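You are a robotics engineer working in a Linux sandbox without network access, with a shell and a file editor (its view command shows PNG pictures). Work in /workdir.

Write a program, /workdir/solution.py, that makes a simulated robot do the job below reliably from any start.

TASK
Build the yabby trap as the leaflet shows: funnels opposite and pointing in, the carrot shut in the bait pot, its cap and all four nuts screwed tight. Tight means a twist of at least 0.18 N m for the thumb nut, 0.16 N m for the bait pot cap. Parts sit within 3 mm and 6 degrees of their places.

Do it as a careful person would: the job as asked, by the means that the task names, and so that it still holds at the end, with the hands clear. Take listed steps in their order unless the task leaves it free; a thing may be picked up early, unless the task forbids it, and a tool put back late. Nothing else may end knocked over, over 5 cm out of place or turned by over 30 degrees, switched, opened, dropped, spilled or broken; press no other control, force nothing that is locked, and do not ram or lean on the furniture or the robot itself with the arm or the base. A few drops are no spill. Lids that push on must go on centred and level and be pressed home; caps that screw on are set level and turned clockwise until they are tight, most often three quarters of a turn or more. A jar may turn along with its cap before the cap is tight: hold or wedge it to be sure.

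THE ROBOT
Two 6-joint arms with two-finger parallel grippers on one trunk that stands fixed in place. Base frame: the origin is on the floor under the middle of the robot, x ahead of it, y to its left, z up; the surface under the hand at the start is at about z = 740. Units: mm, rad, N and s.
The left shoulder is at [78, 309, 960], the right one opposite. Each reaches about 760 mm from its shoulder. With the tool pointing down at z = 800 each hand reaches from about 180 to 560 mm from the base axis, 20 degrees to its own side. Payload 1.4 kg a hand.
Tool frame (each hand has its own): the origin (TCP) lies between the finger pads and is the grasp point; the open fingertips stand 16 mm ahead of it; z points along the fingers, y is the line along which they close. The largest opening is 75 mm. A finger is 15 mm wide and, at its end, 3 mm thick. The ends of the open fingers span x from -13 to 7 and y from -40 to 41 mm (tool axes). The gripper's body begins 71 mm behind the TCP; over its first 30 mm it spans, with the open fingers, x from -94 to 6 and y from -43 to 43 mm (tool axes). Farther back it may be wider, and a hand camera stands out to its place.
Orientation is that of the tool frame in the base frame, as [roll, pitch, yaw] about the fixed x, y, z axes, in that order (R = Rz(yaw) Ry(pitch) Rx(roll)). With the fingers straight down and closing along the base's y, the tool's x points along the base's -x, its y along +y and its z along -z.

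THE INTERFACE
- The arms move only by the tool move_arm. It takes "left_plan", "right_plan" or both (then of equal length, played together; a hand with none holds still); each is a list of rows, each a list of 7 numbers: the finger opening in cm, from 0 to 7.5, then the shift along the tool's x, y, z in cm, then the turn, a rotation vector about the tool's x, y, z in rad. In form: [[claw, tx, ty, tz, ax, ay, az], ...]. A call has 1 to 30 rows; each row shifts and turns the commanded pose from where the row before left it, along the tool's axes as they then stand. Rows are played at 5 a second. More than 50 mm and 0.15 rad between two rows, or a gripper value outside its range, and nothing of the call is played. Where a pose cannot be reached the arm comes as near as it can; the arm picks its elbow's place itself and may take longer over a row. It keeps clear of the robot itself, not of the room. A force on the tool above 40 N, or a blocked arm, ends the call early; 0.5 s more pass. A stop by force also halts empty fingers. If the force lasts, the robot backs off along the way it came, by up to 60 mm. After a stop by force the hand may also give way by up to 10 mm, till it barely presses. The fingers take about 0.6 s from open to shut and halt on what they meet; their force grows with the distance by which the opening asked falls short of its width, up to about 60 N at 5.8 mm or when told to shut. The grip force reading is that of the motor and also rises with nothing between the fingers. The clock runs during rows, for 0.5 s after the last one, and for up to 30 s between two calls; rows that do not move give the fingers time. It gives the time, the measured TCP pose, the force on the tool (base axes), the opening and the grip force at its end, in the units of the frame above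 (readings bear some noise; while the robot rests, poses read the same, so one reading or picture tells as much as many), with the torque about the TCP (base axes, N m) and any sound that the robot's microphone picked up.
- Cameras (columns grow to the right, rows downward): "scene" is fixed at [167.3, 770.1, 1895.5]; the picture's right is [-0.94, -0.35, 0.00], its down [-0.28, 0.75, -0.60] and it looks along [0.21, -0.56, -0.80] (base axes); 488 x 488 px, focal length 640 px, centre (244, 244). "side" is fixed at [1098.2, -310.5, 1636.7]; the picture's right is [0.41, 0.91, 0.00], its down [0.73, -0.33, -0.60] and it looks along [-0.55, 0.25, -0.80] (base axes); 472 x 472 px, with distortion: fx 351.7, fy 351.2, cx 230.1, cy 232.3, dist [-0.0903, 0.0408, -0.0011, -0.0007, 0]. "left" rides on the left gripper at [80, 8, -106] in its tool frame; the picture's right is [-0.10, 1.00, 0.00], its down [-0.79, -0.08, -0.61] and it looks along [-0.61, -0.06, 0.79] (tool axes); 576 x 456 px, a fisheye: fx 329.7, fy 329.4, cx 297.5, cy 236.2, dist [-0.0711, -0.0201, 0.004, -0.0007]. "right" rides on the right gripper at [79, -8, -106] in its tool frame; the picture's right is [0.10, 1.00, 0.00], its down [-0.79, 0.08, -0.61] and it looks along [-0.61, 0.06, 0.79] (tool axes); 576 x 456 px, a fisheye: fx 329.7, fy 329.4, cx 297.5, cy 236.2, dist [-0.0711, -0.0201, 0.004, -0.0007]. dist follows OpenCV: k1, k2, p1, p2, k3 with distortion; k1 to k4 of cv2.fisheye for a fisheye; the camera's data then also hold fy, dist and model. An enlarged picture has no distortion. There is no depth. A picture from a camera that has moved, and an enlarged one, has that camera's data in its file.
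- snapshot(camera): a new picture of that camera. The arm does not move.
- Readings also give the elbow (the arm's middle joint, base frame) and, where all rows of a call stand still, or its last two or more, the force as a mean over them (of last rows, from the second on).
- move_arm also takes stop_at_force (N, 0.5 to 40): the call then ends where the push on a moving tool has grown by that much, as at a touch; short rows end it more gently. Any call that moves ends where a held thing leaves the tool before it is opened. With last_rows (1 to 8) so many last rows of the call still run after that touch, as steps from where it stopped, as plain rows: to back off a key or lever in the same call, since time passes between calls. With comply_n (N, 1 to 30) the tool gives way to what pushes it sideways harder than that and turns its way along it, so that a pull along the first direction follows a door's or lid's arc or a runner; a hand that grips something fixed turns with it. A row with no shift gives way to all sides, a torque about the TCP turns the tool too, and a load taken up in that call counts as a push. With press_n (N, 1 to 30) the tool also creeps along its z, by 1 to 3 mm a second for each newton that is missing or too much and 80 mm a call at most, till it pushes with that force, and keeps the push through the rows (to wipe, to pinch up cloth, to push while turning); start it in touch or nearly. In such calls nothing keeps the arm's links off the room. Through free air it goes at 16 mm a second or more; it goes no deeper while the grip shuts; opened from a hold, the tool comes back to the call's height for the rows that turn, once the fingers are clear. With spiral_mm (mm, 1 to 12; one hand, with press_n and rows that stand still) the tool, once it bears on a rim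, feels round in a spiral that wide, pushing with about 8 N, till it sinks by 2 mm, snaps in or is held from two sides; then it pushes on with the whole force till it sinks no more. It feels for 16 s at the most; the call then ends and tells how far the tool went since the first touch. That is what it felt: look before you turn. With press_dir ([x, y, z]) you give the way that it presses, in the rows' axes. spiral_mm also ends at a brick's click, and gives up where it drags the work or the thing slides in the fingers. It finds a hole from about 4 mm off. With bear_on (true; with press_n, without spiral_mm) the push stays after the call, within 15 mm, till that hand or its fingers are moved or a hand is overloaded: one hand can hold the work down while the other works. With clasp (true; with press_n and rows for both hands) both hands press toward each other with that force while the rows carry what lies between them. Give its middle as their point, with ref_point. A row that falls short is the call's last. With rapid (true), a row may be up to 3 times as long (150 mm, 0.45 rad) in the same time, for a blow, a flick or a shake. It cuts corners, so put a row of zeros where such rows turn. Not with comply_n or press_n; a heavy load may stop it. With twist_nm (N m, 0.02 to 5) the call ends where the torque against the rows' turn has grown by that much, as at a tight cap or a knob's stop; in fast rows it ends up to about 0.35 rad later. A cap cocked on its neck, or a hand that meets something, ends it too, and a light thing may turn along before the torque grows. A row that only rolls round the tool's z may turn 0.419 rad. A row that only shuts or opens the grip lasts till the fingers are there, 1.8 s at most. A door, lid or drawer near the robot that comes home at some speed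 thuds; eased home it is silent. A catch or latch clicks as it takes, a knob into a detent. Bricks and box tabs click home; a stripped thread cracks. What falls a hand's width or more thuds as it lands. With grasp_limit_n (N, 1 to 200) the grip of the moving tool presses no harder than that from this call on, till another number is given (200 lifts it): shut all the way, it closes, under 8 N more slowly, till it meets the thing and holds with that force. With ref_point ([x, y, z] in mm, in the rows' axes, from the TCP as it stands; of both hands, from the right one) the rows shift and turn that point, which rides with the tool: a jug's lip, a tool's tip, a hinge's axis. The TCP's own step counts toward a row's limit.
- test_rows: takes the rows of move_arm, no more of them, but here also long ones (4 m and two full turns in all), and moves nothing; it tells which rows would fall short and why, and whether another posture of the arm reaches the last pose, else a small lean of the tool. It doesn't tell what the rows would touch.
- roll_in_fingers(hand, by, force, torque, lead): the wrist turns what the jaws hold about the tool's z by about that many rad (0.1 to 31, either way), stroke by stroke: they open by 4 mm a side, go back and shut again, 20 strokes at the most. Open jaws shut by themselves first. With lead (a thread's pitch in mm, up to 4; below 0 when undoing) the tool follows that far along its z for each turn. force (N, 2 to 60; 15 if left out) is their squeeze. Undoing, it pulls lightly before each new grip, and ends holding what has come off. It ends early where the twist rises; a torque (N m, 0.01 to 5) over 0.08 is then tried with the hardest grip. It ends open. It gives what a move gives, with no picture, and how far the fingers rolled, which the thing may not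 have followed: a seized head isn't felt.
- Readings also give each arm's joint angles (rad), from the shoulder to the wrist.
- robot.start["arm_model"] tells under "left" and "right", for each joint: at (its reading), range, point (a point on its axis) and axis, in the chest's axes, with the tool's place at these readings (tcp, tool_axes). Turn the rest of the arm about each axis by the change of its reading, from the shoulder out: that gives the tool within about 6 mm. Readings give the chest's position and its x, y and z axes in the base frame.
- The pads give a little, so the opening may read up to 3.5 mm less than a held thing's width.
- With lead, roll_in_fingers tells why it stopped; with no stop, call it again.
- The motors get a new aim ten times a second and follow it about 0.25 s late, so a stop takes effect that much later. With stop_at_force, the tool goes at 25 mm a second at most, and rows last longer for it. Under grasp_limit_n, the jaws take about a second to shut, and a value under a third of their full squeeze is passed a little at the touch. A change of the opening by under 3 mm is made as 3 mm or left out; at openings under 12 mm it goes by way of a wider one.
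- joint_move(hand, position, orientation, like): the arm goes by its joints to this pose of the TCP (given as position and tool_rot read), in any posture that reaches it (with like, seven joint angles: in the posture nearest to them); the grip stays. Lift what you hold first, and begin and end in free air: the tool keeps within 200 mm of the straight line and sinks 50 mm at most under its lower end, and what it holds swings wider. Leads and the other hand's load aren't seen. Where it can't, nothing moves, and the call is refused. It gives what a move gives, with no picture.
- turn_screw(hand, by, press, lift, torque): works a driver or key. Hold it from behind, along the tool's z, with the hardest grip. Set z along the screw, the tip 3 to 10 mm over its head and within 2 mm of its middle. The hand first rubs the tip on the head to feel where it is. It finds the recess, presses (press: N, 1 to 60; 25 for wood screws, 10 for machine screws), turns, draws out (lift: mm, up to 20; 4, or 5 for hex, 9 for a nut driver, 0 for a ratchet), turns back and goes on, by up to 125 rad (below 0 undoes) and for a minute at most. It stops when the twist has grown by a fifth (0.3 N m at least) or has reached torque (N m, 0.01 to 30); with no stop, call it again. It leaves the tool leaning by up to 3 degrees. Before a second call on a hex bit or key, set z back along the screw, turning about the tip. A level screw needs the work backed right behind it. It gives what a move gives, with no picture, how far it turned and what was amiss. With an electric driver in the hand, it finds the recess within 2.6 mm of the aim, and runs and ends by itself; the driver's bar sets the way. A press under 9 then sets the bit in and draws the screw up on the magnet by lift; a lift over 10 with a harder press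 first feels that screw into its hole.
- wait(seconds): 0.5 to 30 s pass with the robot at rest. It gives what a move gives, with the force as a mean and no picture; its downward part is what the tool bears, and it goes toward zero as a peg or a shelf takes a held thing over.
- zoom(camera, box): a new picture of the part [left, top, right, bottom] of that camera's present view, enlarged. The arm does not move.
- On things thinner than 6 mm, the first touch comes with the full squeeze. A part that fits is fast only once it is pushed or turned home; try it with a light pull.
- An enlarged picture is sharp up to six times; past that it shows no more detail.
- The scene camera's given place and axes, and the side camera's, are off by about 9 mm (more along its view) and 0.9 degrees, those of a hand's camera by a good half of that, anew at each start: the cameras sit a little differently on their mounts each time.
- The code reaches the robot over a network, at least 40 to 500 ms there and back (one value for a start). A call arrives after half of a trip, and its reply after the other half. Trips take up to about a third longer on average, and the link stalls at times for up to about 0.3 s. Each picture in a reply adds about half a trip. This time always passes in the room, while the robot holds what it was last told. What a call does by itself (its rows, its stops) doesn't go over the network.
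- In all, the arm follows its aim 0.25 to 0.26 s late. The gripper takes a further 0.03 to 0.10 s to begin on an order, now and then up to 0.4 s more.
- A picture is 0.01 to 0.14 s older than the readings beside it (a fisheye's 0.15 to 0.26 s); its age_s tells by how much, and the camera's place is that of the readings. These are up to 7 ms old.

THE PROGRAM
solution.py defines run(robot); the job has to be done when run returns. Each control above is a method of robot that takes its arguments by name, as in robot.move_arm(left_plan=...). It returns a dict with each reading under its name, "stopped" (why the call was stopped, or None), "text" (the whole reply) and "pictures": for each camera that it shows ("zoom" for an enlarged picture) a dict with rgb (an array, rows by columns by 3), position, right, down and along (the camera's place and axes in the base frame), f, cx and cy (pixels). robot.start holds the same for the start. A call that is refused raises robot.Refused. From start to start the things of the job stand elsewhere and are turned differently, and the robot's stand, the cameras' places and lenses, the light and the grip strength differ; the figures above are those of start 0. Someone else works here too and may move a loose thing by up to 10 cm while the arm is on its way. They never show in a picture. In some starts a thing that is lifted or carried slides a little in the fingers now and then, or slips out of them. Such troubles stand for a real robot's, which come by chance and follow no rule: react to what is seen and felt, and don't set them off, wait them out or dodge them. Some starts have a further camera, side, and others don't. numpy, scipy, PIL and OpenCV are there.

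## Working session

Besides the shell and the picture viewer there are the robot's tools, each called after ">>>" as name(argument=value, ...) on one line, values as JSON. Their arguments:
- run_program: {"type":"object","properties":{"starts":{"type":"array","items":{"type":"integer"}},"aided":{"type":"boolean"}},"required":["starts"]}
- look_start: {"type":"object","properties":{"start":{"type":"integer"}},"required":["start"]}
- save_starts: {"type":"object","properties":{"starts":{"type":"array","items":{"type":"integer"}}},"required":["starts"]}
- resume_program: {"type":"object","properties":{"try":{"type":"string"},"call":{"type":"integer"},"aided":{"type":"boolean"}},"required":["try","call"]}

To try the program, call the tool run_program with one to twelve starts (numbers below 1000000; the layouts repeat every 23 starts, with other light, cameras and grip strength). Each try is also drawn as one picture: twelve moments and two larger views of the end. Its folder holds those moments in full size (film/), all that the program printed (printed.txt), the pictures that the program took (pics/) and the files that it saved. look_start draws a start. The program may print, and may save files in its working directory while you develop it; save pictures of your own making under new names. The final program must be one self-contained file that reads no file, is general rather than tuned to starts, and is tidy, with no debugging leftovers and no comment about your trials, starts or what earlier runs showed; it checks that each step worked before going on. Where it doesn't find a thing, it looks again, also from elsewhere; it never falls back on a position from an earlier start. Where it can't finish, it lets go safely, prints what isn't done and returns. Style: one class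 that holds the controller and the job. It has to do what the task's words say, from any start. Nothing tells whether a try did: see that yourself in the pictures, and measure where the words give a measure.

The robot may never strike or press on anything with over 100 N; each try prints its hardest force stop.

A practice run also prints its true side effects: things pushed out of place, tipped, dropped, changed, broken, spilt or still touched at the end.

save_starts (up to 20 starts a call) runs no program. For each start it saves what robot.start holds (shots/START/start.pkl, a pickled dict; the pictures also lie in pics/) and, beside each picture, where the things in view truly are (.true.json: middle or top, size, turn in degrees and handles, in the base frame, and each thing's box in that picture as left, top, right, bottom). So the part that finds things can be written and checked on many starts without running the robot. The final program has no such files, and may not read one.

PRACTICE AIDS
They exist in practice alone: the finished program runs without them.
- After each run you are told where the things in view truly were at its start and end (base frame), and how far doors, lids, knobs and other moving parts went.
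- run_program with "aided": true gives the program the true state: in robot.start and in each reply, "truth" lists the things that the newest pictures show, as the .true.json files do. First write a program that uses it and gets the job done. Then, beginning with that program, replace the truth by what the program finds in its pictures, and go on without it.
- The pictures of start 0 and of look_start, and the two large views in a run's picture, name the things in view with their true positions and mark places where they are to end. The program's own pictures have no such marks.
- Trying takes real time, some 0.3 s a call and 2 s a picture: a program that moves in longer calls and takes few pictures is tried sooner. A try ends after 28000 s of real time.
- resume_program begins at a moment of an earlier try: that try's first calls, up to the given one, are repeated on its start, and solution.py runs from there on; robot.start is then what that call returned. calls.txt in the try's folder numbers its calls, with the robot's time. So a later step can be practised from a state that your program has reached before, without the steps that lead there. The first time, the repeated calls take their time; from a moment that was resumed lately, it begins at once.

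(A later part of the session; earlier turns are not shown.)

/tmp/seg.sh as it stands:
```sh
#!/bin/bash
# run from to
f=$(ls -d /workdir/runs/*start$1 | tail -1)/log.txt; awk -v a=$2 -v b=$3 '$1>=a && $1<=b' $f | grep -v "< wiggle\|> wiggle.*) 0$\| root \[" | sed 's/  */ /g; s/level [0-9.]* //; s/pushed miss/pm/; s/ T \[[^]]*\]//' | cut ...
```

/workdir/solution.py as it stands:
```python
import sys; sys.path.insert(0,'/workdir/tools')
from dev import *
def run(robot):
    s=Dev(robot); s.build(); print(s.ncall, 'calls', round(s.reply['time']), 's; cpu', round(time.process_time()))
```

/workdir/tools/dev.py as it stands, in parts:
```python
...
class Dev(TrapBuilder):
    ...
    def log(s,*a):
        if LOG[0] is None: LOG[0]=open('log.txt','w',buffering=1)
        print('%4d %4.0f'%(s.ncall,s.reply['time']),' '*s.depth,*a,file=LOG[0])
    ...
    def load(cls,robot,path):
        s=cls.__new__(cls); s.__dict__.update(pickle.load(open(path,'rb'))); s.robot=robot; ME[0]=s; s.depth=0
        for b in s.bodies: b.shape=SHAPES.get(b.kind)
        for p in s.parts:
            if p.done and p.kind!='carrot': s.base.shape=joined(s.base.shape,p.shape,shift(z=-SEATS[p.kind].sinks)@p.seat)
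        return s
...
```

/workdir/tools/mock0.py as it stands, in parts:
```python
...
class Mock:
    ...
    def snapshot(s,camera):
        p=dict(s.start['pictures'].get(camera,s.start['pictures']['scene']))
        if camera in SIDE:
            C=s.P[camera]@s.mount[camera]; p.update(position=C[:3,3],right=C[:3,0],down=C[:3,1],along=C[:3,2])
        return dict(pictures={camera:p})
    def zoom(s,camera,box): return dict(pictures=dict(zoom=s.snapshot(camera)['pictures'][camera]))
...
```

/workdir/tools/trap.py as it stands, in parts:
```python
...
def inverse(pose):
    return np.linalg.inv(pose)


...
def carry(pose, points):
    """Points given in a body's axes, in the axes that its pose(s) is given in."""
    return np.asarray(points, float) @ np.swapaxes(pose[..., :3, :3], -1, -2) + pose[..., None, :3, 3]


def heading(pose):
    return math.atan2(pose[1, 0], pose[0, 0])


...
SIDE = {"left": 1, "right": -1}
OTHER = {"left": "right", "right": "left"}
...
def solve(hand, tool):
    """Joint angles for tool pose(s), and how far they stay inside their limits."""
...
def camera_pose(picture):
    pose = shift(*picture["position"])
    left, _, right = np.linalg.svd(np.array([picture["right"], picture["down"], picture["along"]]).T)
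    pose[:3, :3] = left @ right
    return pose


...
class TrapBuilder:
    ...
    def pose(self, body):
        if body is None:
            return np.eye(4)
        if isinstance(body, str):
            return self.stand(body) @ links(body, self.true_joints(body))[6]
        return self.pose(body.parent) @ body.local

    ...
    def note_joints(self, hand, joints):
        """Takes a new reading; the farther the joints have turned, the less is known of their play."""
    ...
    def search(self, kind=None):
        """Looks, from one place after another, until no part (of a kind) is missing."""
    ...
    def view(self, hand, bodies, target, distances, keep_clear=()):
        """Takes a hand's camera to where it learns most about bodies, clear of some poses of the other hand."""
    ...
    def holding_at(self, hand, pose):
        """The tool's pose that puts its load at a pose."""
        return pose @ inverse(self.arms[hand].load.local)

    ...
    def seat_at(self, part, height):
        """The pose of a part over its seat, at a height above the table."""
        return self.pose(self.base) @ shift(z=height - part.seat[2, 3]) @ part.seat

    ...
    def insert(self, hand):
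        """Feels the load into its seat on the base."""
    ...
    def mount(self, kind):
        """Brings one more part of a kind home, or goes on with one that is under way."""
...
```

```bash
cd /workdir; /tmp/seg.sh 341 875 990 170 | head -120
```

```text
 875 1974 fit 855 left base match 0.58 n 445 surprise 1.7 stout 1.1 move [-0. -0. 0.1 -0.5 -0.2 0.2]
 875 1974 fit 856 left base match 0.62 n 427 surprise 2.1 stout 0.8 move [ 0. -0.1 0.4 -1. -0. 0.4]
 875 1974 fit 857 left base match 0.62 n 441 surprise 1.6 stout 0.6 move [ 0. -0.1 0.4 -1.2 0. 0.5]
 875 1974 fit 858 left nut match 0.83 n 14 surprise 1.7 stout -1.1 move [ 0. 0. 0. 0.4 -0.1 -0.6]
 875 1974 < height_over_seat -0.22 
 875 1974 < mount None cpu 11
 875 1974 SAVED s875
 875 1974 > mount nut
 875 1974 > fetch nut
 875 1974 > recheck
 877 1974 fit 859 scene base match 0.68 n 249 surprise 1.7 stout -0.1 move [-0. -0. 0. -0.4 0.6 0.1]
 877 1974 fit 860 side base match 0.61 n 120 surprise 0.6 stout -0.3 move [ 0. -0. 0. 0.3 0.5 -0.9]
 877 1974 fit 861 scene nut match 0.95 n 14 surprise 0.5 stout -0.4 move [-0. 0. -0. -0. -0.1 0.2]
 877 1974 fit 862 side nut match 0.99 n 13 surprise 1.2 stout -1.1 move [-0. 0. 0. 0.4 0.2 -0.1]
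 877 1974 fit 863 scene nut match 0.99 n 14 surprise 0.9 stout -0.4 move [-0. 0. 0. 0.8 -0.2 0.4]
 877 1974 fit 864 side nut match 0.99 n 13 surprise 1.2 stout -1.0 move [-0. -0. 0.1 0.7 0.1 0.5]
 877 1974 fit 865 scene nut match 0.98 n 14 surprise 0.4 stout -0.4 move [-0. 0. -0. -0.1 0.1 0. ]
 877 1974 fit 866 side nut match 0.99 n 13 surprise 1.3 stout -1.2 move [-0. 0. 0. 0.8 -0.2 -0.5]
 877 1974 > search
 877 1974 > take nut@519,-573 choice(right tilt 20 at [-1.9 1.1 21. ] goal P(207 103 876 y106 t0) cost 1.40)
 877 1974 > go right P(500 -563 817 y150 t20) P(509 -568 789 y150 t20) P(518 -573 761 y150 t20) P(518 -573 796 y150 t20)
 879 1982 fit 867 right nut match 0.89 n 48 surprise 1.3 stout -1.2 move [-0. -0. -0. 0.4 -0.1 0.2]
 881 1985 fit 868 right nut match 0.91 n 40 surprise 1.2 stout -1.1 move [ 0. 0. 0. 0.2 0.1 -0.3]
 882 1987 grip 0 r tcp [ 518.1 -572.6 761.8] lag [ 5 10 1 -14 3 2] F [-6.5, 3.0, 1.4] gap 24.6 53.6
 883 1989 < fetch nut@518,-573 
 883 1989 > insert right
 883 1989 > go right P(206 100 929 y-104 t20) P(206 100 904 y-104 t20) P(206 100 897 y-104 t20)
 883 1989 > rest left
 884 1994 < rest True 
 886 2004 > aim_at right P(207 103 894 y106 t0) [right]
 887 2004 fit 869 right base match 0.54 n 250 surprise 1.5 stout 0.4 move [ 0.1 -0.1 0.2 -0.2 0.7 0.4]
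 887 2004 fit 870 right base match 0.52 n 245 surprise 1.2 stout 0.6 move [ 0. -0. 0.1 -1.2 0.9 -0. ]
 887 2004 fit 871 right base match 0.55 n 249 surprise 0.8 stout 0.4 move [ 0. -0.1 0.2 0. 0.7 0.3]
 887 2004 fit 872 right nut match 0.97 n 18 surprise 2.1 stout -1.7 move [ 0.4 0.4 0. 1.4 -0.9 -1.8]
 888 2004 fit 873 right base match 0.51 n 800 surprise 2.0 stout 1.1 move [-0. -0. 0. -0.3 0. 0. ]
 888 2004 fit 874 right nut match 0.95 n 22 surprise 1.5 stout -0.9 move [ 0.2 0. 0. 0.7 -0.3 -0.4]
 888 2004 < aim_at True 
 889 2006 > aim_at right P(207 103 882 y106 t0) [right]
 890 2006 fit 875 right base match 0.49 n 259 surprise 1.3 stout 1.0 move [ 0. -0. 0. 0.4 -0.2 -0. ]
 890 2006 fit 876 right base match 0.48 n 258 surprise 1.1 stout 0.8 move [ 0. -0. 0. -0.6 -0.3 0.1]
 890 2006 fit 877 right base match 0.48 n 261 surprise 0.8 stout 0.7 move [ 0. -0. 0.1 0.3 -0.1 -0. ]
 890 2006 fit 878 right nut match 0.98 n 18 surprise 1.3 stout -1.0 move [-0.1 -0.1 -0. 1.1 -0.7 -0.9]
 891 2006 fit 879 right base match 0.50 n 778 surprise 2.3 stout 2.1 move [-0. 0. -0.1 -0.1 -0.1 -0. ]
 891 2006 fit 880 right nut match 0.98 n 23 surprise 1.0 stout -0.4 move [-0.1 -0.3 0.1 0.5 -0.2 -0.3]
 891 2006 < aim_at True 
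 891 2006 > tap_in right P(207 103 882 y106 t0)
 892 2010 pm [ 0.9 -1.2 0. ] r tcp [206. 95. 904.4] lag [-4 11 -1 -4 1 -3] F [-0.6, 1.7, 1.5] gap 24.6 54.2
 893 2011 pm [-0.1 -1.1 -0.1] r tcp [205. 95.1 904.4] lag [ 0 25 2 16 -6 3] F [-0.8, -1.7, 1.7] gap 24.6 54.1
 893 2011 > wiggle right P(207 101 882 y106 t0) 2
 894 2018 pm [ 0.1 -0.3 0.2] r tcp [205.1 94.8 904.6] lag [ 3 6 -2 14 -8 4] F [0.9, 1.0, 1.1] gap 24.6 54.7
 895 2020 pm [-2.6 0.8 0.9] r tcp [202.6 98.6 904.9] lag [ 1 6 9 -12 -2 3] F [0.6, -0.4, 2.1] gap 24.6 54.2
 896 2021 pm [-2.4 0.2 -0.4] r tcp [202.8 98. 904.4] lag [-9 12 8 12 10 -6] F [-2.1, -3.6, 1.0] gap 24.6 53.9
 897 2023 pm [-1.1 0.5 1.2] r tcp [205.3 97.9 904.8] lag [ -7 8 7 -10 -6 -5] F [-0.5, 0.0, 2.9] gap 24.6 53.4
 898 2024 pm [-1.6 0.1 0.1] r tcp [204.8 97.5 904.8] lag [-3 11 6 15 2 1] F [0.3, -1.0, 1.8] gap 24.6 53.9
 899 2026 pm [0.6 0.4 1.1] r tcp [208.6 97.1 904.8] lag [-2 8 6 -7 -3 -6] F [0.2, 0.9, 1.8] gap 24.6 54.2
 900 2028 pm [ 0.2 0.1 -0. ] r tcp [208.3 96.9 904.8] lag [ 5 11 5 18 5 2] F [1.3, -0.2, 2.1] gap 24.6 53.9
 901 2030 pm [-0.2 0.5 0.7] r tcp [206.5 96.7 904.4] lag [ 5 6 9 -10 1 5] F [-1.0, -5.2, 1.5] gap 24.6 54.3
 902 2031 pm [0. 0.2 0.2] r tcp [206.7 96.4 904.7] lag [ 2 9 15 7 2 1] F [1.0, 1.1, 3.8] gap 24.6 53.4
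 903 2033 pm [-0.2 1.5 0.4] r tcp [203.3 97.1 904.1] lag [ 3 9 5 -1 3 4] F [0.7, -1.8, 1.8] gap 24.6 53.7
 904 2034 pm [-0.5 0.9 0. ] r tcp [202.9 96.5 904.2] lag [ 2 11 6 19 3 0] F [-1.0, -1.2, 1.7] gap 24.6 54.0
 905 2036 pm [ 0.6 -0.1 0.5] r tcp [204.6 94.1 904.2] lag [ -5 6 10 -13 2 -3] F [0.7, 1.2, 3.0] gap 24.6 54.6
 906 2038 pm [-0.2 -0.1 -0.2] r tcp [203.9 94. 904. ] lag [ 0 12 14 8 -5 2] F [-0.7, -0.1, 2.5] gap 24.6 54.4
 907 2040 pm [ 0.6 -1. 1.3] r tcp [207.5 93. 904.9] lag [ -3 7 9 -16 -2 -2] F [-0.4, 0.5, 2.6] gap 24.6 54.4
 908 2041 pm [ 0.3 -1.1 -0.4] r tcp [207.3 92.9 904.6] lag [ 2 12 9 4 2 3] F [-1.9, -3.2, 1.8] gap 24.6 54.1
 909 2043 pm [-1.3 0.8 1.4] r tcp [204.7 99.5 905. ] lag [ 0 12 1 -2 1 3] F [0.2, -0.3, 2.4] gap 24.6 54.3
 910 2044 pm [-1.1 0.5 -0.4] r tcp [205. 99.2 904.6] lag [-6 18 10 13 -2 -3] F [-2.2, -4.2, 0.4] gap 24.4 53.9
 911 2046 pm [-1.1 1.1 1.6] r tcp [206.1 99.3 905.2] lag [ -7 5 14 -15 -5 -4] F [0.6, 2.1, 2.9] gap 24.4 53.7
 912 2048 pm [-0.7 0.6 0.1] r tcp [206.5 98.8 905.2] lag [-6 -3 19 10 9 1] F [1.9, 5.0, 3.4] gap 24.4 54.0
 913 2050 pm [0.8 1.3 0.7] r tcp [208.1 95.7 904.3] lag [ -6 2 17 -14 2 -3] F [0.2, 3.3, 4.0] gap 24.4 54.1
 914 2051 pm [-0.1 1.2 0.1] r tcp [207.2 95.6 904.4] lag [-2 0 16 11 -6 1] F [-0.7, -0.1, 0.7] gap 24.4 53.7
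 915 2053 pm [-1.7 1. 0.8] r tcp [203.3 96.4 904.4] lag [ 1 7 9 -10 -1 2] F [-0.1, -1.2, 2.1] gap 24.4 53.4
 916 2054 pm [-1.4 0.5 0. ] r tcp [203.6 95.9 904.4] lag [-8 11 11 12 3 -4] F [0.4, 4.0, 2.9] gap 24.4 53.6
 916 2054 < tap_in False 
 917 2056 pm [-1. -0.4 -2.7] r tcp [202.6 95.6 916.6] lag [ -2 -24 -1 -3 0 2] F [0.2, 0.4, -3.0] gap 24.4 54.4
 918 2057 > aim_at right P(207 103 882 y106 t0) [right]
 919 2057 fit 881 right base match 0.46 n 260 surprise 1.4 stout 1.3 move [-0. -0. -0.1 0.2 -0.5 -0. ]
 919 2057 fit 882 right base match 0.50 n 259 surprise 1.4 stout 1.2 move [ 0. -0. -0.1 0.7 -0.7 0.2]
 919 2057 fit 883 right base match 0.49 n 261 surprise 1.3 stout 1.2 move [ 0. -0. -0.1 0.7 -0.6 0.1]
 919 2057 fit 884 right nut match 0.98 n 18 surprise 0.9 stout -0.7 move [-0.2 -0.3 0. 0.8 -0.5 -0.8]
 920 2057 fit 885 right base match 0.46 n 757 surprise 1.6 stout 1.1 move [ 0. 0. -0.1 0.1 0.1 -0. ]
 920 2057 fit 886 right nut match 0.97 n 22 surprise 0.8 stout -0.0 move [-0. -0.1 0.1 0.1 0. 0.1]
 920 2057 < aim_at True 
 920 2057 > tap_in right P(207 102 882 y106 t0)
 921 2060 pm [-0. 1.3 1.3] r tcp [205.1 96.7 906.5] lag [ 0 6 10 -8 1 -3] F [-1.5, -1.8, 1.0] gap 24.4 53.5
 922 2062 pm [-0.5 -1.1 -1.3] r tcp [204.7 94.2 905.2] lag [-2 7 13 9 4 1] F [-1.9, -3.4, -0.1] gap 24.4 54.0
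 922 2062 > wiggle right P(207 101 882 y106 t0) 2
 923 2068 pm [-1.5 -0.7 -0.7] r tcp [203.2 93.4 904.4] lag [ 1 3 1 8 -10 -2] F [-1.2, -3.2, -1.4] gap 24.4 54.1
 924 2070 pm [-0.3 1.3 0.8] r tcp [205.6 97.8 905.1] lag [-6 6 8 -6 -4 -3] F [-0.8, 0.9, 1.9] gap 24.4 54.0
 925 2072 pm [-0.6 0.6 -0.3] r tcp [205.3 97. 904.8] lag [-2 11 10 19 6 -2] F [-0.6, -0.4, 2.7] gap 24.4 54.1
 926 2074 pm [1.3 1.2 1. ] r tcp [207.9 96.5 904.8] lag [-3 7 8 -5 -1 -4] F [0.1, 2.9, 2.7] gap 24.4 53.5
 927 2075 pm [ 0.5 0.5 -0.2] r tcp [207. 95.9 904.7] lag [ 5 10 11 19 -1 0] F [1.4, 2.3, 2.3] gap 24.4 53.8
 928 2077 pm [-0.6 2. 2.4] r tcp [203.4 97.5 906.1] lag [ 3 8 15 -12 0 3] F [-0.1, -0.5, 1.8] gap 24.4 54.0
 929 2078 pm [-0.8 0.5 -1.7] r tcp [203.3 96. 904.4] lag [-6 7 9 20 6 -2] F [-1.1, 1.0, 2.9] gap 24.4 53.5
 930 2080 pm [-0.3 0.5 0.5] r tcp [205.8 94.9 904.2] lag [ -3 7 8 -10 1 -2] F [-1.9, -4.5, 0.5] gap 24.4 54.1
 931 2081 pm [-0.2 0.2 0.1] r tcp [205.9 94.6 904.3] lag [-2 10 14 8 11 3] F [0.9, -0.4, 1.1] gap 24.4 54.0
 932 2083 pm [ 0.8 -0.1 0.6] r tcp [208.3 93. 904.2] lag [ -2 6 10 -12 9 0] F [-0.7, -1.8, 1.7] gap 24.4 53.8
 933 2085 pm [0.1 0. 0.2] r tcp [207.7 93. 904.4] lag [ 7 12 11 12 10 9] F [0.9, 0.5, 2.9] gap 24.4 54.0
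 934 2087 pm [-0.4 0.3 1. ] r tcp [202.9 93.9 904.4] lag [ 5 7 11 -13 8 8] F [1.6, 1.7, 5.6] gap 24.4 54.4
 935 2088 pm [-0.2 0. -0.2] r tcp [203.1 93.7 904.2] lag [ 2 9 14 8 10 3] F [0.1, 0.9, 2.9] gap 24.4 53.9
 936 2090 pm [0.6 1.3 1.5] r tcp [205.5 97. 904.9] lag [-1 8 8 -5 3 1] F [0.0, 0.3, 2.8] gap 24.4 54.2
 937 2091 pm [0.4 1.1 0.1] r tcp [205.2 96.9 905. ] lag [ 1 10 6 21 1 9] F [0.9, 2.4, 2.1] gap 24.4 54.2
 938 2093 pm [ 0.6 0. -1.6] r tcp [205.7 91.7 901.8] lag [-4 5 3 -3 0 -2] F [-0.3, 2.9, 1.6] gap 24.4 54.0
 939 2094 pm [-0.3 0. -0.3] r tcp [204.8 91.7 901.4] lag [ 0 7 15 7 3 3] F [1.5, 2.8, 3.4] gap 24.4 54.1
 939 2094 > wiggle right P(207 99 882 y106 t0) 2
 940 2101 pm [ 0.2 -1.5 0.1] r tcp [204.9 90.2 901.5] lag [4 3 4 3 0 6] F [0.4, -2.2, 0.1] gap 24.4 53.4
 941 2103 pm [1.5 0.7 1.5] r tcp [205.3 98.7 904.9] lag [ 7 7 10 -8 3 3] F [0.0, -0.2, 2.9] gap 24.4 54.4
 942 2104 pm [ 1.2 0.6 -0.2] r tcp [204.9 98.6 904.8] lag [ 5 10 12 19 -5 1] F [0.4, -1.4, 2.5] gap 24.4 53.8
 943 2106 pm [-0.3 2.4 0.9] r tcp [203.2 97.2 904.3] lag [ -5 0 20 -15 -2 6] F [-0.2, 0.3, 2.3] gap 24.4 54.2
 944 2108 pm [-0.3 1.9 0.1] r tcp [203.2 96.8 904.4] lag [-2 -2 19 10 9 0] F [0.4, 2.2, 1.7] gap 24.4 53.5
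 945 2110 pm [0. 0.8 1.9] r tcp [207.5 97.4 905.3] lag [ -5 7 12 -13 -5 -4] F [-1.1, -0.5, 2.2] gap 24.4 54.5
 946 2111 pm [-0.4 -0.7 -0.4] r tcp [207.2 95.8 904.9] lag [ 0 7 16 7 8 4] F [-1.0, -2.6, 1.3] gap 24.4 54.0
 946 2111 < tap_in False 
 947 2112 pm [-0.7 -0.2 -2.3] r tcp [206.5 95.6 917.9] lag [ -3 -23 -1 -2 -2 -1] F [0.1, -0.2, -2.7] gap 24.4 53.4
 948 2114 > aim_at right P(207 102 882 y106 t0) [right]
 949 2114 fit 887 right base match 0.49 n 260 surprise 1.5 stout 0.8 move [ 0. -0. 0.1 -0.5 0.7 0.1]
 949 2114 fit 888 right base match 0.50 n 258 surprise 1.4 stout 0.7 move [ 0. -0. 0.1 -1.7 0.8 -0. ]
 949 2114 fit 889 right base match 0.48 n 262 surprise 0.8 stout 0.7 move [ 0. -0. 0.2 -0.5 0.8 0.1]
 949 2114 fit 890 right nut match 0.99 n 19 surprise 0.7 stout -0.5 move [-0.2 -0.1 -0.1 0.5 -0.4 -0.6]
 950 2114 fit 891 right base match 0.47 n 766 surprise 2.3 stout 1.4 move [ 0. -0. -0.1 -0.2 -0. 0.1]
 950 2114 fit 892 right nut match 0.98 n 22 surprise 1.0 stout 0.2 move [ 0. 0. 0.2 -0.1 0.1 0.3]
```

```bash
cd /workdir; cat > /tmp/a1.py <<'EOF'
import sys; sys.path.insert(0,'/workdir/tools')
from dev import *
class T(Dev):
    def picture(s,camera,box=None):
        s.ncall+=1
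        r=s.robot.snapshot(camera=camera) if box is None else s.robot.zoom(camera=camera, box=[float(e) for e in box])
        picture=r['pictures'][camera if box is None else 'zoom']
        if camera in SIDE:
            s.note_joints(camera, solve(camera, camera_pose(picture) @ inverse(s.arms[camera].mount))[0])
        s.truth=r.get('truth')
        return dict(picture,camera=camera,n=s.ncall)
    def aim_at(s,hand,goal,cameras):
        r=super().aim_at(hand,goal,cameras)
        s.log('TRUTH',s.truth)
        part=s.arms[hand].load
        s.log('BELIEF nut',carry(s.pose(part),[(0,0,6.2)])[0],'base',s.pose(s.base)[:3,3],np.degrees(heading(s.pose(s.base))),'rod',s.seat_at(part,142)[:3,3],'local',inverse(part.local)[:3,3])
        s.n_aim=getattr(s,'n_aim',0)+1
        if s.n_aim==2:
            o=OTHER[hand]
            below=s.holding_at(hand,np.array([s.seat_at(part,z) for z in (142,135)]))
            s.log('view',s.view(o,(part,s.base),s.seat_at(part,142)[:3,3],(200,450),below))
            for k in range(2):
                super().aim_at(hand,goal,[o,hand])
                s.log('TRUTH',s.truth)
                s.log('BELIEF nut',carry(s.pose(part),[(0,0,6.2)])[0],'base',s.pose(s.base)[:3,3],np.degrees(heading(s.pose(s.base))),'rod',s.seat_at(part,142)[:3,3],'local',inverse(part.local)[:3,3])
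            raise KeyboardInterrupt
        return r
def run(robot):
    s=T.load(robot,'/workdir/runs/043_start341/s875.pkl')
    try: s.mount('nut')
    except KeyboardInterrupt: pass
EOF
cp /tmp/a1.py solution.py
```

```text
(no output)
```

>>> resume_program(try="runs/043_start341", call=875, aided=true)

```text
start 341: the program ran to its end; ended at 2014 s after 24 calls; force stops 0; side effects: yt nut3 is still touched; picture: runs/044_start341/film.png
truly, at the start (base frame, mm): yabby trap base middle [301.0, 7.0, 811.0], turned -177.0 degrees; corner post middle [362.0, 451.0, 796.0], turned -102.0 degrees; mesh wall middle [556.0, 143.0, 800.0], turned 2.0 degrees; corner post middle [420.0, 386.0, 796.0], turned -99.0 degrees; mesh wall middle [554.0, 197.0, 800.0], turned 2.0 degrees; corner post middle [465.0, 511.0, 796.0], turned -89.0 degrees; funnel wall middle [551.0, 260.0, 800.0], turned 2.0 degrees; corner post middle [354.0, 334.0, 796.0], turned -70.0 degrees; funnel wall middle [550.0, 314.0, 800.0], turned 2.0 degrees; carrot chunk middle [428.0, -336.0, 764.0], turned -105.0 degrees; top rim middle [767.0, -253.0, 764.0], turned -5.0 degrees; thumb nut middle [344.0, -422.0, 746.0], turned 110.0 degrees; thumb nut middle [302.0, -204.0, 746.0], turned 41.0 degrees; thumb nut middle [543.0, -369.0, 746.0], turned -108.0 degrees; thumb nut middle [521.0, -574.0, 746.0], turned -37.0 degrees; bait pot cap middle [497.0, -134.0, 752.0], turned -16.0 degrees
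truly, at the end (base frame, mm): yabby trap base middle [320.0, -7.0, 811.0], turned -179.0 degrees; corner post middle [434.0, -116.0, 806.0], turned 180.0 degrees; mesh wall middle [208.0, -9.0, 808.0], turned -89.0 degrees; corner post middle [206.0, 103.0, 806.0], turned -90.0 degrees; mesh wall middle [432.0, -4.0, 808.0], turned -89.0 degrees; corner post middle [430.0, 107.0, 806.0], turned -85.0 degrees; funnel wall middle [320.0, -108.0, 808.0], turned 1.0 degrees; corner post middle [210.0, -120.0, 806.0], turned -88.0 degrees; funnel wall middle [317.0, 95.0, 808.0], turned -179.0 degrees; top rim middle [319.0, -8.0, 886.0], turned 1.0 degrees; thumb nut middle [344.0, -422.0, 746.0], turned 110.0 degrees; thumb nut middle [210.0, -120.0, 876.0], turned 46.0 degrees; thumb nut middle [357.0, -538.0, 746.0], turned -67.0 degrees; thumb nut middle [203.0, 101.0, 902.0], turned 68.0 degrees; bait pot cap middle [320.0, -7.0, 791.0], turned -25.0 degrees; wall rack middle [553.0, 223.0, 755.0], turned 2.0 degrees
```

```bash
cd /workdir; grep -v "root \[" runs/044_start341/log.txt | cut -c1-900 | python3 -c "
import sys,re,ast
for l in sys.stdin:
    if 'TRUTH' in l: continue
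    print(l.rstrip()[:200])
" | tail -42; grep TRUTH runs/044_start341/log.txt | python3 -c "
import sys,ast
for l in sys.stdin:
    t=ast.literal_eval(l.split('TRUTH')[1].strip())
    print([(x.get('name'),x.get('middle')) for x in t if any(k in x['name'] for k in ('base','nut','rim'))])
"
```

```text
 890 2006     fit 878 right nut match 0.97 level 0.92 n 19 surprise 1.3 stout -1.0 move [-0.1 -0.1  0.   1.1 -0.6 -1. ]
 891 2006     fit 879 right base match 0.57 level 0.58 n 790 surprise 5.1 stout 0.8 move [-0.  -0.2 -0.2  0.  -0.1  0.2]
 891 2006     fit 880 right nut match 0.96 level 0.94 n 24 surprise 1.0 stout -0.4 move [-0.1 -0.3 -0.   0.6 -0.2 -0.3]
 891 2006    < aim_at True
 891 2006    BELIEF nut [204.9 104.8 899.5] base [319.7  -8.3 740. ] 0.6878898270322048 rod [206.5 102.3 882.2] local [-4.7  2.7 25.4]
 891 2006    > view left [nut@204,104 base@319,-8] [206.5 102.3 882.2] [200 450] A(2, 4, 4)
 891 2006    < view False
 891 2006    view False
 891 2006    > aim_at right P(207 103 882 y106 t0) [left right]
 892 2006     fit 881 left base match 0.71 level 0.69 n 267 surprise 0.8 stout 0.2 move [ 0.1 -0.   0.1  0.6  0.3 -0.1]
 892 2006     fit 882 left base match 0.71 level 0.69 n 267 surprise 0.8 stout 0.2 move [ 0.1 -0.   0.1  0.7  0.3 -0.2]
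 892 2006     fit 883 left base match 0.70 level 0.68 n 268 surprise 0.8 stout 0.2 move [ 0.1 -0.   0.1  0.7  0.2 -0.2]
 892 2006     fit 884 left nut none
 892 2006     fit 885 left nut none
 892 2006     fit 886 left nut none
 893 2006     fit 887 left base match 0.74 level 0.73 n 297 surprise 1.9 stout 0.8 move [ 0.  -0.   0.1 -0.2  0.   0.1]
 893 2006     fit 888 left nut match 0.80 level 0.74 n 17 surprise 3.4 stout -1.3 move [ 0.2  0.2  0.1 -3.   2.3  2.7]
 894 2006     fit 889 right base match 0.50 level 0.52 n 254 surprise 1.2 stout 0.7 move [ 0.  -0.   0.   0.4 -0.3  0. ]
 894 2006     fit 890 right base match 0.50 level 0.52 n 258 surprise 0.8 stout 0.7 move [ 0.  -0.   0.1  0.4 -0.3 -0. ]
 894 2006     fit 891 right base match 0.51 level 0.53 n 254 surprise 0.9 stout 0.8 move [ 0.  -0.   0.1  0.5 -0.3  0. ]
 894 2006     fit 892 right nut match 0.95 level 0.90 n 20 surprise 2.2 stout -2.1 move [ 0.   0.  -0.   0.  -0.1 -0.1]
 895 2006     fit 893 right base match 0.55 level 0.55 n 781 surprise 2.5 stout 1.8 move [ 0.   0.1 -0.  -0.2  0.  -0. ]
 895 2006     fit 894 right nut match 0.95 level 0.92 n 25 surprise 1.8 stout -1.6 move [ 0.   0.1  0.   0.1 -0.  -0. ]
 895 2006    < aim_at True
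 895 2006    BELIEF nut [203.9 101.5 902.1] base [320.3  -8.2 740. ] 0.7603582938022194 rod [206.9 102.2 882.2] local [-2.   1.2 22.9]
 895 2006    > aim_at right P(207 103 882 y106 t0) [left right]
 896 2006     fit 895 left base match 0.69 level 0.67 n 270 surprise 0.6 stout 0.2 move [ 0.  -0.  -0.  -0.   0.1 -0.1]
 896 2006     fit 896 left base match 0.69 level 0.67 n 270 surprise 0.5 stout 0.1 move [ 0.  -0.  -0.1 -0.1  0.2 -0. ]
 896 2006     fit 897 left base match 0.71 level 0.69 n 278 surprise 0.5 stout 0.3 move [ 0.  -0.  -0.1 -0.1  0.1 -0. ]
 896 2006     fit 898 left nut none
 896 2006     fit 899 left nut none
 896 2006     fit 900 left nut none
 897 2006     fit 901 left base match 0.74 level 0.72 n 298 surprise 2.2 stout 0.8 move [ 0.  -0.   0.1 -0.2 -0.1  0.1]
 897 2006     fit 902 left nut match 0.75 level 0.68 n 15 surprise 1.5 stout -1.4 move [ 0.  -0.1  0.  -0.1  0.1  0.1]
 898 2006     fit 903 right base match 0.51 level 0.52 n 256 surprise 1.1 stout 0.8 move [ 0.  -0.   0.   0.2 -0.1  0. ]
 898 2006     fit 904 right base match 0.51 level 0.53 n 254 surprise 1.0 stout 0.9 move [ 0.  -0.   0.   0.3 -0.1  0. ]
 898 2006     fit 905 right base match 0.51 level 0.52 n 256 surprise 1.0 stout 0.9 move [ 0.  -0.   0.   0.2 -0.1  0. ]
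 898 2006     fit 906 right nut match 0.96 level 0.91 n 20 surprise 2.2 stout -2.1 move [-0.  -0.  -0.   0.  -0.  -0.1]
 899 2006     fit 907 right base match 0.54 level 0.54 n 785 surprise 2.5 stout 1.9 move [ 0.   0.  -0.  -0.2 -0.   0. ]
 899 2006     fit 908 right nut match 0.95 level 0.92 n 25 surprise 1.7 stout -1.6 move [ 0.   0.1  0.   0.1 -0.  -0. ]
 899 2006    < aim_at True
 899 2006    BELIEF nut [203.9 101.4 902.1] base [320.2  -8.2 740. ] 0.7523213323269258 rod [206.9 102.2 882.2] local [-2.   1.2 22.9]
[('yabby trap base', None), ('top rim', None), ('thumb nut', None), ('thumb nut', None), ('thumb nut', None), ('thumb nut', None)]
[('yabby trap base', None), ('top rim', None), ('thumb nut', None), ('thumb nut', None), ('thumb nut', None), ('thumb nut', None)]
[('yabby trap base', None), ('top rim', None), ('thumb nut', None), ('thumb nut', None), ('thumb nut', None), ('thumb nut', None)]
[('yabby trap base', None), ('top rim', None), ('thumb nut', None), ('thumb nut', None), ('thumb nut', None), ('thumb nut', None)]
```

```bash
cd /workdir; sed -n 1,232p src/b_vision.py
```

```text
# ------------------------------------------------------------------ pictures

OPEN_VIEW = SimpleNamespace(solids=[], balls=np.zeros((0, 4)))


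def camera_pose(picture):
    pose = shift(*picture["position"])
    left, _, right = np.linalg.svd(np.array([picture["right"], picture["down"], picture["along"]]).T)
    pose[:3, :3] = left @ right
    return pose


def project(picture, points):
    """Pixels (column, row) of points given in the camera's axes."""
    aside = length(points[..., :2]) + 1e-9
    angle = np.arctan2(aside, points[..., 2])
    terms = picture.get("dist")
    if picture.get("model") == "fisheye":
        angle = np.minimum(angle, 1.5)
        radius = angle * np.polyval([*terms[::-1], 1], angle ** 2)
    else:
        radius = np.tan(np.minimum(angle, 1.45))
        if terms is not None:
            square = np.minimum(radius ** 2, 1.2)
            radius = radius * (1 + terms[0] * square + terms[1] * square ** 2)
    focal = [picture["f"], picture.get("fy", picture["f"])]
    return points[..., :2] * (radius / aside)[..., None] * focal + [picture["cx"] - 0.5, picture["cy"] - 0.5]


def in_picture(picture, points, border=3):
    rows, columns = picture["rgb"].shape[:2]
    pixels = project(picture, points)
    inside = (pixels > border).all(-1) & (pixels < [columns - 1 - border, rows - 1 - border]).all(-1)
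    return inside & (points[..., 2] > 0.48 * length(points))


def ramp(values, low, high):
    return np.clip((values - low) / (high - low), 0, 1)


def likeness(rgb, colour):
    """From 0 to 1, how much each pixel is green, orange or brass."""
    red, green, blue = np.moveaxis(rgb.astype(np.float32) + 6, -1, 0)
    if colour == "green":
        return ramp((green - red) / (green + red), -0.04, 0.22)
    if colour == "orange":
        return ramp((red - green) / (red + green), 0.08, 0.32)
    return ramp((green - blue) / (green + blue), 0.14, 0.42)


def features(picture, colour):
    """The channels in which a part's edges are sought."""
    cache = picture.setdefault("features", {})
    if colour not in cache:
        rgb = picture["rgb"].astype(np.float32)
        if colour:
            cache[colour] = (likeness(rgb, colour) * 100)[..., None]
        else:
            red, green, blue = np.moveaxis(rgb, -1, 0)
            cache[colour] = np.dstack([rgb.mean(2), red - blue, green - (red + blue) / 2])
    return cache[colour]


def edge_points(picture, model, pose, scenery, spacing=7.0):
    """Points on the edges of a part (own axes) that show at this pose (camera axes).

    Returned with the edges' directions and a direction that leads out of the part.
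    """
    eye = inverse(pose)[:3, 3]
    start, end, first, second, crease = np.moveaxis(model.edges, 1, 0)
    sight = eye - (start + end) / 2
    lit_first, lit_second = (first * sight).sum(1) > 0, (second * sight).sum(1) > 0
    shown = (lit_first != lit_second) | (lit_first & (crease[:, 0] > 0))
    start, end, outward = start[shown], end[shown], (first + second)[shown]
    span = length(np.diff(project(picture, carry(pose, np.stack([start, end], 1))), axis=1))[:, 0]
    total = np.r_[0, np.cumsum(np.minimum(span, 2500) / min(spacing, span.sum() / 14 + 0.1))]
    marks = np.arange(0.5, total[-1], 1.0)
    edge = np.searchsorted(total, marks) - 1
    part = (marks - total[edge]) / np.diff(total)[edge]
    along = (end - start)[edge]
    points = start[edge] + along * part[:, None]
    keep = in_picture(picture, carry(pose, points), 5)
    solids = scenery.solids + [(pose @ solid, half) for solid, half in model.solids]
    keep[keep] = ~hidden(carry(pose, points[keep]), solids, scenery.balls)
    return points[keep], (along / length(along)[:, None])[keep], outward[edge][keep]


def edge_pixels(picture, pose, edges):
    """For edge points: pixels, outward normals, rates by a twist of the part, and pixels per mm."""
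    points, along, outward = edges
    pixels = project(picture, carry(pose, points))
    by_point = np.stack([project(picture, carry(pose, points + step)) - pixels for step in np.eye(3) * 0.01], -1) * 100
    tangent = np.einsum("nij,nj->ni", by_point, along)
    normals = tangent[:, ::-1] * [1, -1] / (length(tangent)[:, None] + 1e-9)
    normals *= np.where(np.einsum("ni,nij,nj->n", normals, by_point, outward) < 0, -1, 1)[:, None]
    rates = np.concatenate([np.cross(points[:, None], by_point), by_point], -1)
    return pixels, normals, rates, length(np.einsum("ni,nij->nj", normals, by_point))


def edge_strength(change):
    """From the change of the channels along an outward normal (last axis)."""
    return np.maximum(-change[..., 0], 0) if change.shape[-1] == 1 else length(change)


def nearest_edges(channels, pixels, normals, reach):
    """How far along its normal each point has a likely edge, and that edge's clearness."""
    steps = np.arange(-reach - 2, reach + 3)
    grid = (pixels[:, None, None] + steps[:, None, None] * normals[:, None, None]
            + np.arange(-2, 3)[:, None] * (normals[:, ::-1] * [1, -1])[:, None, None]).astype(np.float32)
    grid = grid.reshape(len(pixels), -1, 2)
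    values = cv2.remap(channels, grid[..., 0], grid[..., 1], cv2.INTER_LINEAR, borderMode=cv2.BORDER_REPLICATE)
    values = values.reshape(len(pixels), len(steps), 5, -1).mean(2)
    strength = edge_strength(values[:, 2:] - values[:, :-2]) / 2
    before, middle, after = strength[:, :-2], strength[:, 1:-1], strength[:, 2:]
    merit = ((middle >= before) & (middle > after) & (middle > 2.5)) * np.minimum(middle, 25) ** 0.7
    merit = merit * np.exp(-2 * (steps[2:-2] / reach) ** 2)
    best = np.arange(len(pixels)), merit.argmax(1)
    bend = np.minimum(before[best] - 2 * middle[best] + after[best], -1e-6)
    offset = best[1] - reach + np.clip((before[best] - after[best]) / bend / 2, -0.5, 0.5)
    return offset, (merit[best] > 0) * np.minimum(middle[best] / 10, 1)


def likely_twists(channels, pixels, normals, rates, spread, count):
    """Searches the spread of a part's pose; gives the best twists and the search's grain in pixels."""
    root = np.linalg.cholesky(spread)
    across = np.einsum("ni,nij->nj", normals, rates) @ root
    sizes = np.linalg.svd(across, compute_uv=False) / math.sqrt(len(pixels))
    grain = 1.5
    while np.prod(np.maximum(1, 3 * sizes / grain)) > 5000:
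        grain *= 1.2
    if sizes[0] < 1.0:
        return [np.zeros(6)], grain
    small = cv2.GaussianBlur(channels, (0, 0), max(0.3 * grain, 0.7))
    small = cv2.resize(small, None, fx=1.4 / grain, fy=1.4 / grain, interpolation=cv2.INTER_AREA)
    small = small.reshape(small.shape[:2] + (-1,))
    down, right = np.gradient(small, axis=(0, 1))
    angles = np.arange(16) * PI / 8
    maps = []
    for angle in angles:
        facing = edge_strength(right * math.cos(angle) + down * math.sin(angle))
        sideways = length(down * math.cos(angle) - right * math.sin(angle))
        clear = np.maximum(facing - sideways, 0)
        maps.append(np.pad(cv2.GaussianBlur(clear / (clear + 8), (0, 0), 0.8), 1))
    maps = np.array(maps)
    chosen = np.arange(len(pixels))[::len(pixels) // 120 + 1]
    bins = np.round(np.arctan2(normals[chosen, 1], normals[chosen, 0]) * 8 / PI).astype(int) % 16
    moves = (rates[chosen] @ root * 1.4 / grain).reshape(-1, 6).T.astype(np.float32)
    origin = ((pixels[chosen] + 0.5) * 1.4 / grain + 1).astype(np.float32)

    def merit(draws):
        cells = (origin + (draws.astype(np.float32) @ moves).reshape(len(draws), -1, 2)).astype(np.int32)
        found = maps[bins, cells[..., 1].clip(0, maps.shape[1] - 1), cells[..., 0].clip(0, maps.shape[2] - 1)]
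        return found.mean(1) * np.exp(-0.008 * (draws ** 2).sum(1))

    axes = np.linalg.svd(across, full_matrices=False)[2]
    random = np.random.default_rng(0)
    widths = 1.4 * (sizes > 0.3 * grain)
    draws = random.normal(size=(int(np.prod(np.maximum(1, 3 * sizes / grain)) * 4) + 200, 6)) * widths @ axes
    scores, best = merit(draws), []
    while len(best) < count and scores.max() > 0.6 * (best[0][1] if best else 0):
        top = draws[scores.argmax()]
        near = top + random.normal(size=(150, 6)) * np.minimum(widths, 0.5 * grain / (sizes + 1e-9)) @ axes
        near = np.vstack([top, near])
        best.append((near[merit(near).argmax()], scores.max()))
        scores[length((draws - top) @ axes.T * sizes) < 2.5 * grain] = -1
    return [root @ draw for draw, _ in best], grain


def refine(picture, model, expected, spread, pose, scenery, grain):
    """Draws a pose onto the picture's edges; the part may look a little stouter or leaner than its model."""
    channels, prior = features(picture, model.colour), np.linalg.inv(spread)
    reaches = [int(reach) for reach in grain * 2.5 * 0.62 ** np.arange(8) if reach > 4] + [4, 3, 3]
    stout = 0.0
    for round_, reach in enumerate(reaches):
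        if round_ in (0, len(reaches) - 3):
            edges = edge_points(picture, model, pose, scenery)
            if len(edges[0]) < 8:
                return None
        pixels, normals, rates, scale = edge_pixels(picture, pose, edges)
        swell = np.hypot(0.55 if model.colour else 0.25, 0.18 * scale)
        offset, clearness = nearest_edges(channels, pixels + normals * (swell * stout)[:, None], normals, reach)
        across = np.einsum("ni,nij->nj", normals, rates)
        noise = np.hypot(max(0.18 * reach, 0.5), 0.12 * scale)
        away, miss, offset = twist(inverse(expected) @ pose), offset / noise, offset + swell * stout
        for soft in (3.0, 1.5, 1.5):
            weight = clearness / noise ** 2 / (1 + (miss / soft) ** 2) ** 2 * min(1, (60 / len(miss)) ** 0.5)
            share = weight * swell / (weight @ swell ** 2 + 1)
            weighted = weight[:, None] * (across - np.outer(swell, share @ across))
            information, pull = weighted.T @ across, weighted.T @ offset
            step = np.linalg.solve(information + prior, pull - prior @ away)
            stout = share @ (offset - across @ step)
            miss = (offset - across @ step - swell * stout) / noise
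        seen = pose @ motion(np.linalg.solve(information + prior * 1e-3, pull + prior @ step * 1e-3))
        pose = pose @ motion(step)
    agrees = clearness * np.exp(-miss ** 2 / 4)
    away = twist(inverse(expected) @ pose)
    level = np.abs(edges[1][:, 2]) < 0.5
    return SimpleNamespace(pose=pose, seen=seen, information=information, match=agrees.mean(), points=len(agrees),
                           level_match=agrees @ level / (level.sum() + 1),
                           surprise=math.sqrt(away @ prior @ away + stout ** 2), pixels=pixels, agrees=agrees, stout=stout)


def fit_edges(picture, model, expected, spread, scenery):
    """The pose (camera axes) near the expected one at which a part's edges best match the picture."""
    edges = edge_points(picture, model, expected, scenery)
    if len(edges[0]) < 8:
        return None
    pixels, normals, rates, _ = edge_pixels(picture, expected, edges)
    twists, grain = likely_twists(features(picture, model.colour), pixels, normals, rates, spread, 4)
    fits = [refine(picture, model, expected, spread, expected @ motion(guess), scenery, grain) for guess in twists]
    return max(filter(None, fits), default=None,
               key=lambda fit: fit.match * min(1, fit.points / len(pixels)) ** 0.5 - 0.006 * fit.surprise ** 2)


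# ------------------------------------------------------------------ first sight of things

CELL = 3.0
CELLS = np.moveaxis(np.mgrid[-150:1000:CELL, -850:850:CELL, 0:1][..., 0], 0, -1).astype(np.float32)


def mark(colour, height, width, least, yaws=(0,), doubt=4.0):
    """What shows a part in a top view, the least match that proves it, the yaws to try and the doubt in mm."""
    step = yaws[1] - yaws[0] if len(yaws) > 1 else 2e-4
    return SimpleNamespace(colour=colour, height=height, width=width, least=least, yaws=yaws, doubt=doubt,
                           sigmas=[1e-4, 1e-4, step / 2, 300, 300, 0.05])


MARKS = {"base": mark("orange", 28, 43, 0.55, np.arange(-2.5, 3) * PI / 12, 6),
         "rack": mark("green", 62, 230, 0.4, np.arange(-2, 3) * 0.2, 18),
         "rim": mark("brass", GRIP_HEIGHT, 26, 0.55, np.arange(-1, 2) * 0.2, 7),
```

```bash
cd /workdir; python3 /tmp/x5.py 043 | cut -c1-260; cat > /tmp/y1.py <<'EOF'
import re,glob,collections,numpy as np
S=collections.defaultdict(list)
for f in sorted(glob.glob('/workdir/runs/04[123]*/log.txt')):
    ctx=None
    for l in open(f):
        m=re.search(r'> (take|insert|screw|height_over_seat|recheck)',l)
        if m: ctx=m[1]
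        m=re.search(r'fit \d+ (left|right|scene|side) (nut|cap|carrot|post|mesh wall|funnel wall|rim) match ([\d.]+) .* n (\d+) surprise ([\d.]+) stout (-?[\d.]+)',l)
        if m and float(m[3])>.6: S[(m[2],ctx,'hand' if m[1] in('left','right') else 'fixed')].append(float(m[6]))
for k in sorted(S,key=str):
    if len(S[k])>15: print(k,len(S[k]),'%.2f +- %.2f'%(np.mean(S[k]),np.std(S[k])))
EOF
python3 /tmp/y1.py
```

```text
nut 0 n 20 match 0.88 taps [1, 1, 1, 2, 1, 1, 1, 1, 7, 10, 1, 1, 1, 1, 1, 1, 1, 1, 2, 1] bad 0
nut 10 n 15 match 0.97 taps [1, 10, 1, 1, 1, 1, 1, 1, 1, 6, 1, 22, 6, 1, 1] bad 0
nut 20 n 3 match 0.97 taps [1, 48, 1] bad 2
nut 30 n 8 match 0.94 taps [2, 1, 5, 1, 48, 1, 4, 5] bad 2
nut 37 n 1 match 0.95 taps [3] bad 0
nut 44 n 1 match 0.49 taps [7] bad 1
post 20 n 12 match 0.85 taps [1, 1, 1, 1, 1, 1, 1, 1, 1, 2, 1, 2] bad 0
post 30 n 21 match 0.82 taps [1, 1, 3, 1, 1, 3, 1, 1, 1, 1, 1, 1, 1, 2, 1, 2, 1, 1, 1, 1, 1] bad 0
post 37 n 1 match 0.83 taps [1] bad 0
post 44 n 1 match 0.80 taps [1] bad 0
post 50 n 10 match 0.83 taps [1, 1, 1, 1, 1, 1, 1, 1, 1, 1] bad 0
post 56 n 3 match 0.84 taps [1, 1, 1] bad 0
cap 0 n 16 match 0.69 taps [1, 2, 1, 1, 2, 2, 1, 1, 4, 4, 4, 4, 4, 2, 4, 1] bad 4
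{'run': '043_333', 'kind': 'cap', 'hand': 'r', 'tilt': 0, 'at': (325, 2), 'taps': 0, 'tries': 2, 'bad': 0, 'call': 177} [0.72]
{'run': '043_335', 'kind': 'mesh', 'hand': 'l', 'tilt': 20, 'at': (232, -10), 'taps': 0, 'tries': 4, 'bad': 0, 'call': 310} []
{'run': '043_335', 'kind': 'nut', 'hand': 'r', 'tilt': 30, 'at': (453, 96), 'taps': 1, 'tries': 1, 'bad': 'the nut does not get tight', 'call': 1002} [0.93]
{'run': '043_336', 'kind': 'cap', 'hand': 'r', 'tilt': 0, 'at': (328, 2), 'taps': 0, 'tries': 2, 'bad': 0, 'call': 160} [0.69]
{'run': '043_337', 'kind': 'cap', 'hand': 'r', 'tilt': 0, 'at': (326, 0), 'taps': 0, 'tries': 2, 'bad': 0, 'call': 150} [0.72]
{'run': '043_338', 'kind': 'nut', 'hand': 'r', 'tilt': 44, 'at': (442, 115), 'taps': 7, 'tries': 2, 'bad': 'the fingers missed the nut', 'call': 859} [0.49]
{'run': '043_339', 'kind': 'nut', 'hand': 'r', 'tilt': 10, 'at': (437, -110), 'taps': 22, 'tries': 2, 'bad': 0, 'call': 768} [0.95]
{'run': '043_340', 'kind': 'cap', 'hand': 'r', 'tilt': 0, 'at': (328, -2), 'taps': 0, 'tries': 4, 'bad': 0, 'call': 133} [0.65]
{'run': '043_340', 'kind': 'nut', 'hand': 'r', 'tilt': 30, 'at': (446, 105), 'taps': 48, 'tries': 4, 'bad': 'the nut did not go in', 'call': 994} [0.99]
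{'run': '043_341', 'kind': 'cap', 'hand': 'r', 'tilt': 0, 'at': (324, -6), 'taps': 0, 'tries': 4, 'bad': 'the cap did not go in', 'call': 129} [0.64]
{'run': '043_341', 'kind': 'cap', 'hand': 'r', 'tilt': 0, 'at': (324, -6), 'taps': 0, 'tries': 4, 'bad': 'the cap did not go in', 'call': 183} [0.67]
{'run': '043_341', 'kind': 'cap', 'hand': 'r', 'tilt': 0, 'at': (324, -6), 'taps': 0, 'tries': 4, 'bad': 'the cap did not go in', 'call': 237} [0.69]
{'run': '043_341', 'kind': 'cap', 'hand': 'r', 'tilt': 0, 'at': (324, -6), 'taps': 0, 'tries': 4, 'bad': 'the cap did not go in', 'call': 292} [0.69]
{'run': '043_341', 'kind': 'cap', 'hand': 'r', 'tilt': 0, 'at': (324, -6), 'taps': 0, 'tries': 2, 'bad': 0, 'call': 346} [0.69]
{'run': '043_341', 'kind': 'nut', 'hand': 'r', 'tilt': 20, 'at': (207, 103), 'taps': 48, 'tries': 4, 'bad': 'the nut did not go in', 'call': 883} [0.98]
{'run': '043_341', 'kind': 'nut', 'hand': 'r', 'tilt': 20, 'at': (207, 103), 'taps': 1, 'tries': 1, 'bad': 'the fingers missed the nut', 'call': 1013} [0.96]
{'run': '043_342', 'kind': 'cap', 'hand': 'r', 'tilt': 0, 'at': (329, 1), 'taps': 0, 'tries': 4, 'bad': 0, 'call': 149} [0.74]
('cap', 'height_over_seat', 'hand') 23 0.87 +- 0.27
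('cap', 'insert', 'hand') 280 0.11 +- 0.24
('cap', 'recheck', 'fixed') 273 -0.24 +- 0.27
('cap', 'screw', 'hand') 49 0.88 +- 0.27
('cap', 'take', 'hand') 100 0.76 +- 0.40
('cap', None, 'hand') 29 0.34 +- 0.42
('carrot', 'insert', 'hand') 123 -0.34 +- 0.37
('carrot', 'recheck', 'fixed') 306 -0.71 +- 0.33
('carrot', 'take', 'hand') 83 0.33 +- 0.40
('carrot', None, 'hand') 29 0.13 +- 0.25
('funnel wall', 'height_over_seat', 'hand') 50 -0.26 +- 0.37
('funnel wall', 'insert', 'hand') 523 -0.66 +- 0.56
('funnel wall', 'take', 'hand') 188 -0.88 +- 0.63
('mesh wall', 'height_over_seat', 'hand') 48 -0.13 +- 0.42
('mesh wall', 'insert', 'hand') 575 -0.52 +- 0.67
('mesh wall', 'take', 'hand') 143 -1.04 +- 0.78
('nut', 'height_over_seat', 'hand') 85 -0.50 +- 0.62
('nut', 'insert', 'hand') 343 -0.25 +- 0.31
('nut', 'recheck', 'fixed') 3080 -0.97 +- 0.37
('nut', 'screw', 'hand') 763 -0.38 +- 0.59
('nut', 'take', 'fixed') 26 -0.42 +- 0.54
('nut', 'take', 'hand') 670 -0.24 +- 0.39
('nut', None, 'hand') 118 -0.48 +- 0.31
('post', 'height_over_seat', 'hand') 338 -0.05 +- 0.45
('post', 'insert', 'hand') 350 -0.09 +- 0.12
('post', 'recheck', 'fixed') 1589 -0.23 +- 0.46
('post', 'take', 'hand') 452 0.02 +- 0.20
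('post', None, 'fixed') 275 0.34 +- 0.90
('post', None, 'hand') 43 0.93 +- 1.50
('rim', 'height_over_seat', 'hand') 24 0.66 +- 0.43
('rim', 'insert', 'hand') 417 1.41 +- 0.78
('rim', 'recheck', 'fixed') 858 -0.09 +- 0.20
('rim', 'take', 'hand') 78 0.87 +- 0.45
('rim', None, 'fixed') 61 0.31 +- 0.18
('rim', None, 'hand') 33 0.92 +- 0.60
```

```bash
cd /workdir; n=$(grep -n "> mount cap" runs/043_start341/log.txt | head -1 | cut -d: -f1); c=$(sed -n ${n}p runs/043_start341/log.txt | awk '{print $1}'); echo $c; /tmp/seg.sh 341 $c $((c+62)) 160 | grep -v "scene\|side" | head -90
```

```text
121
```

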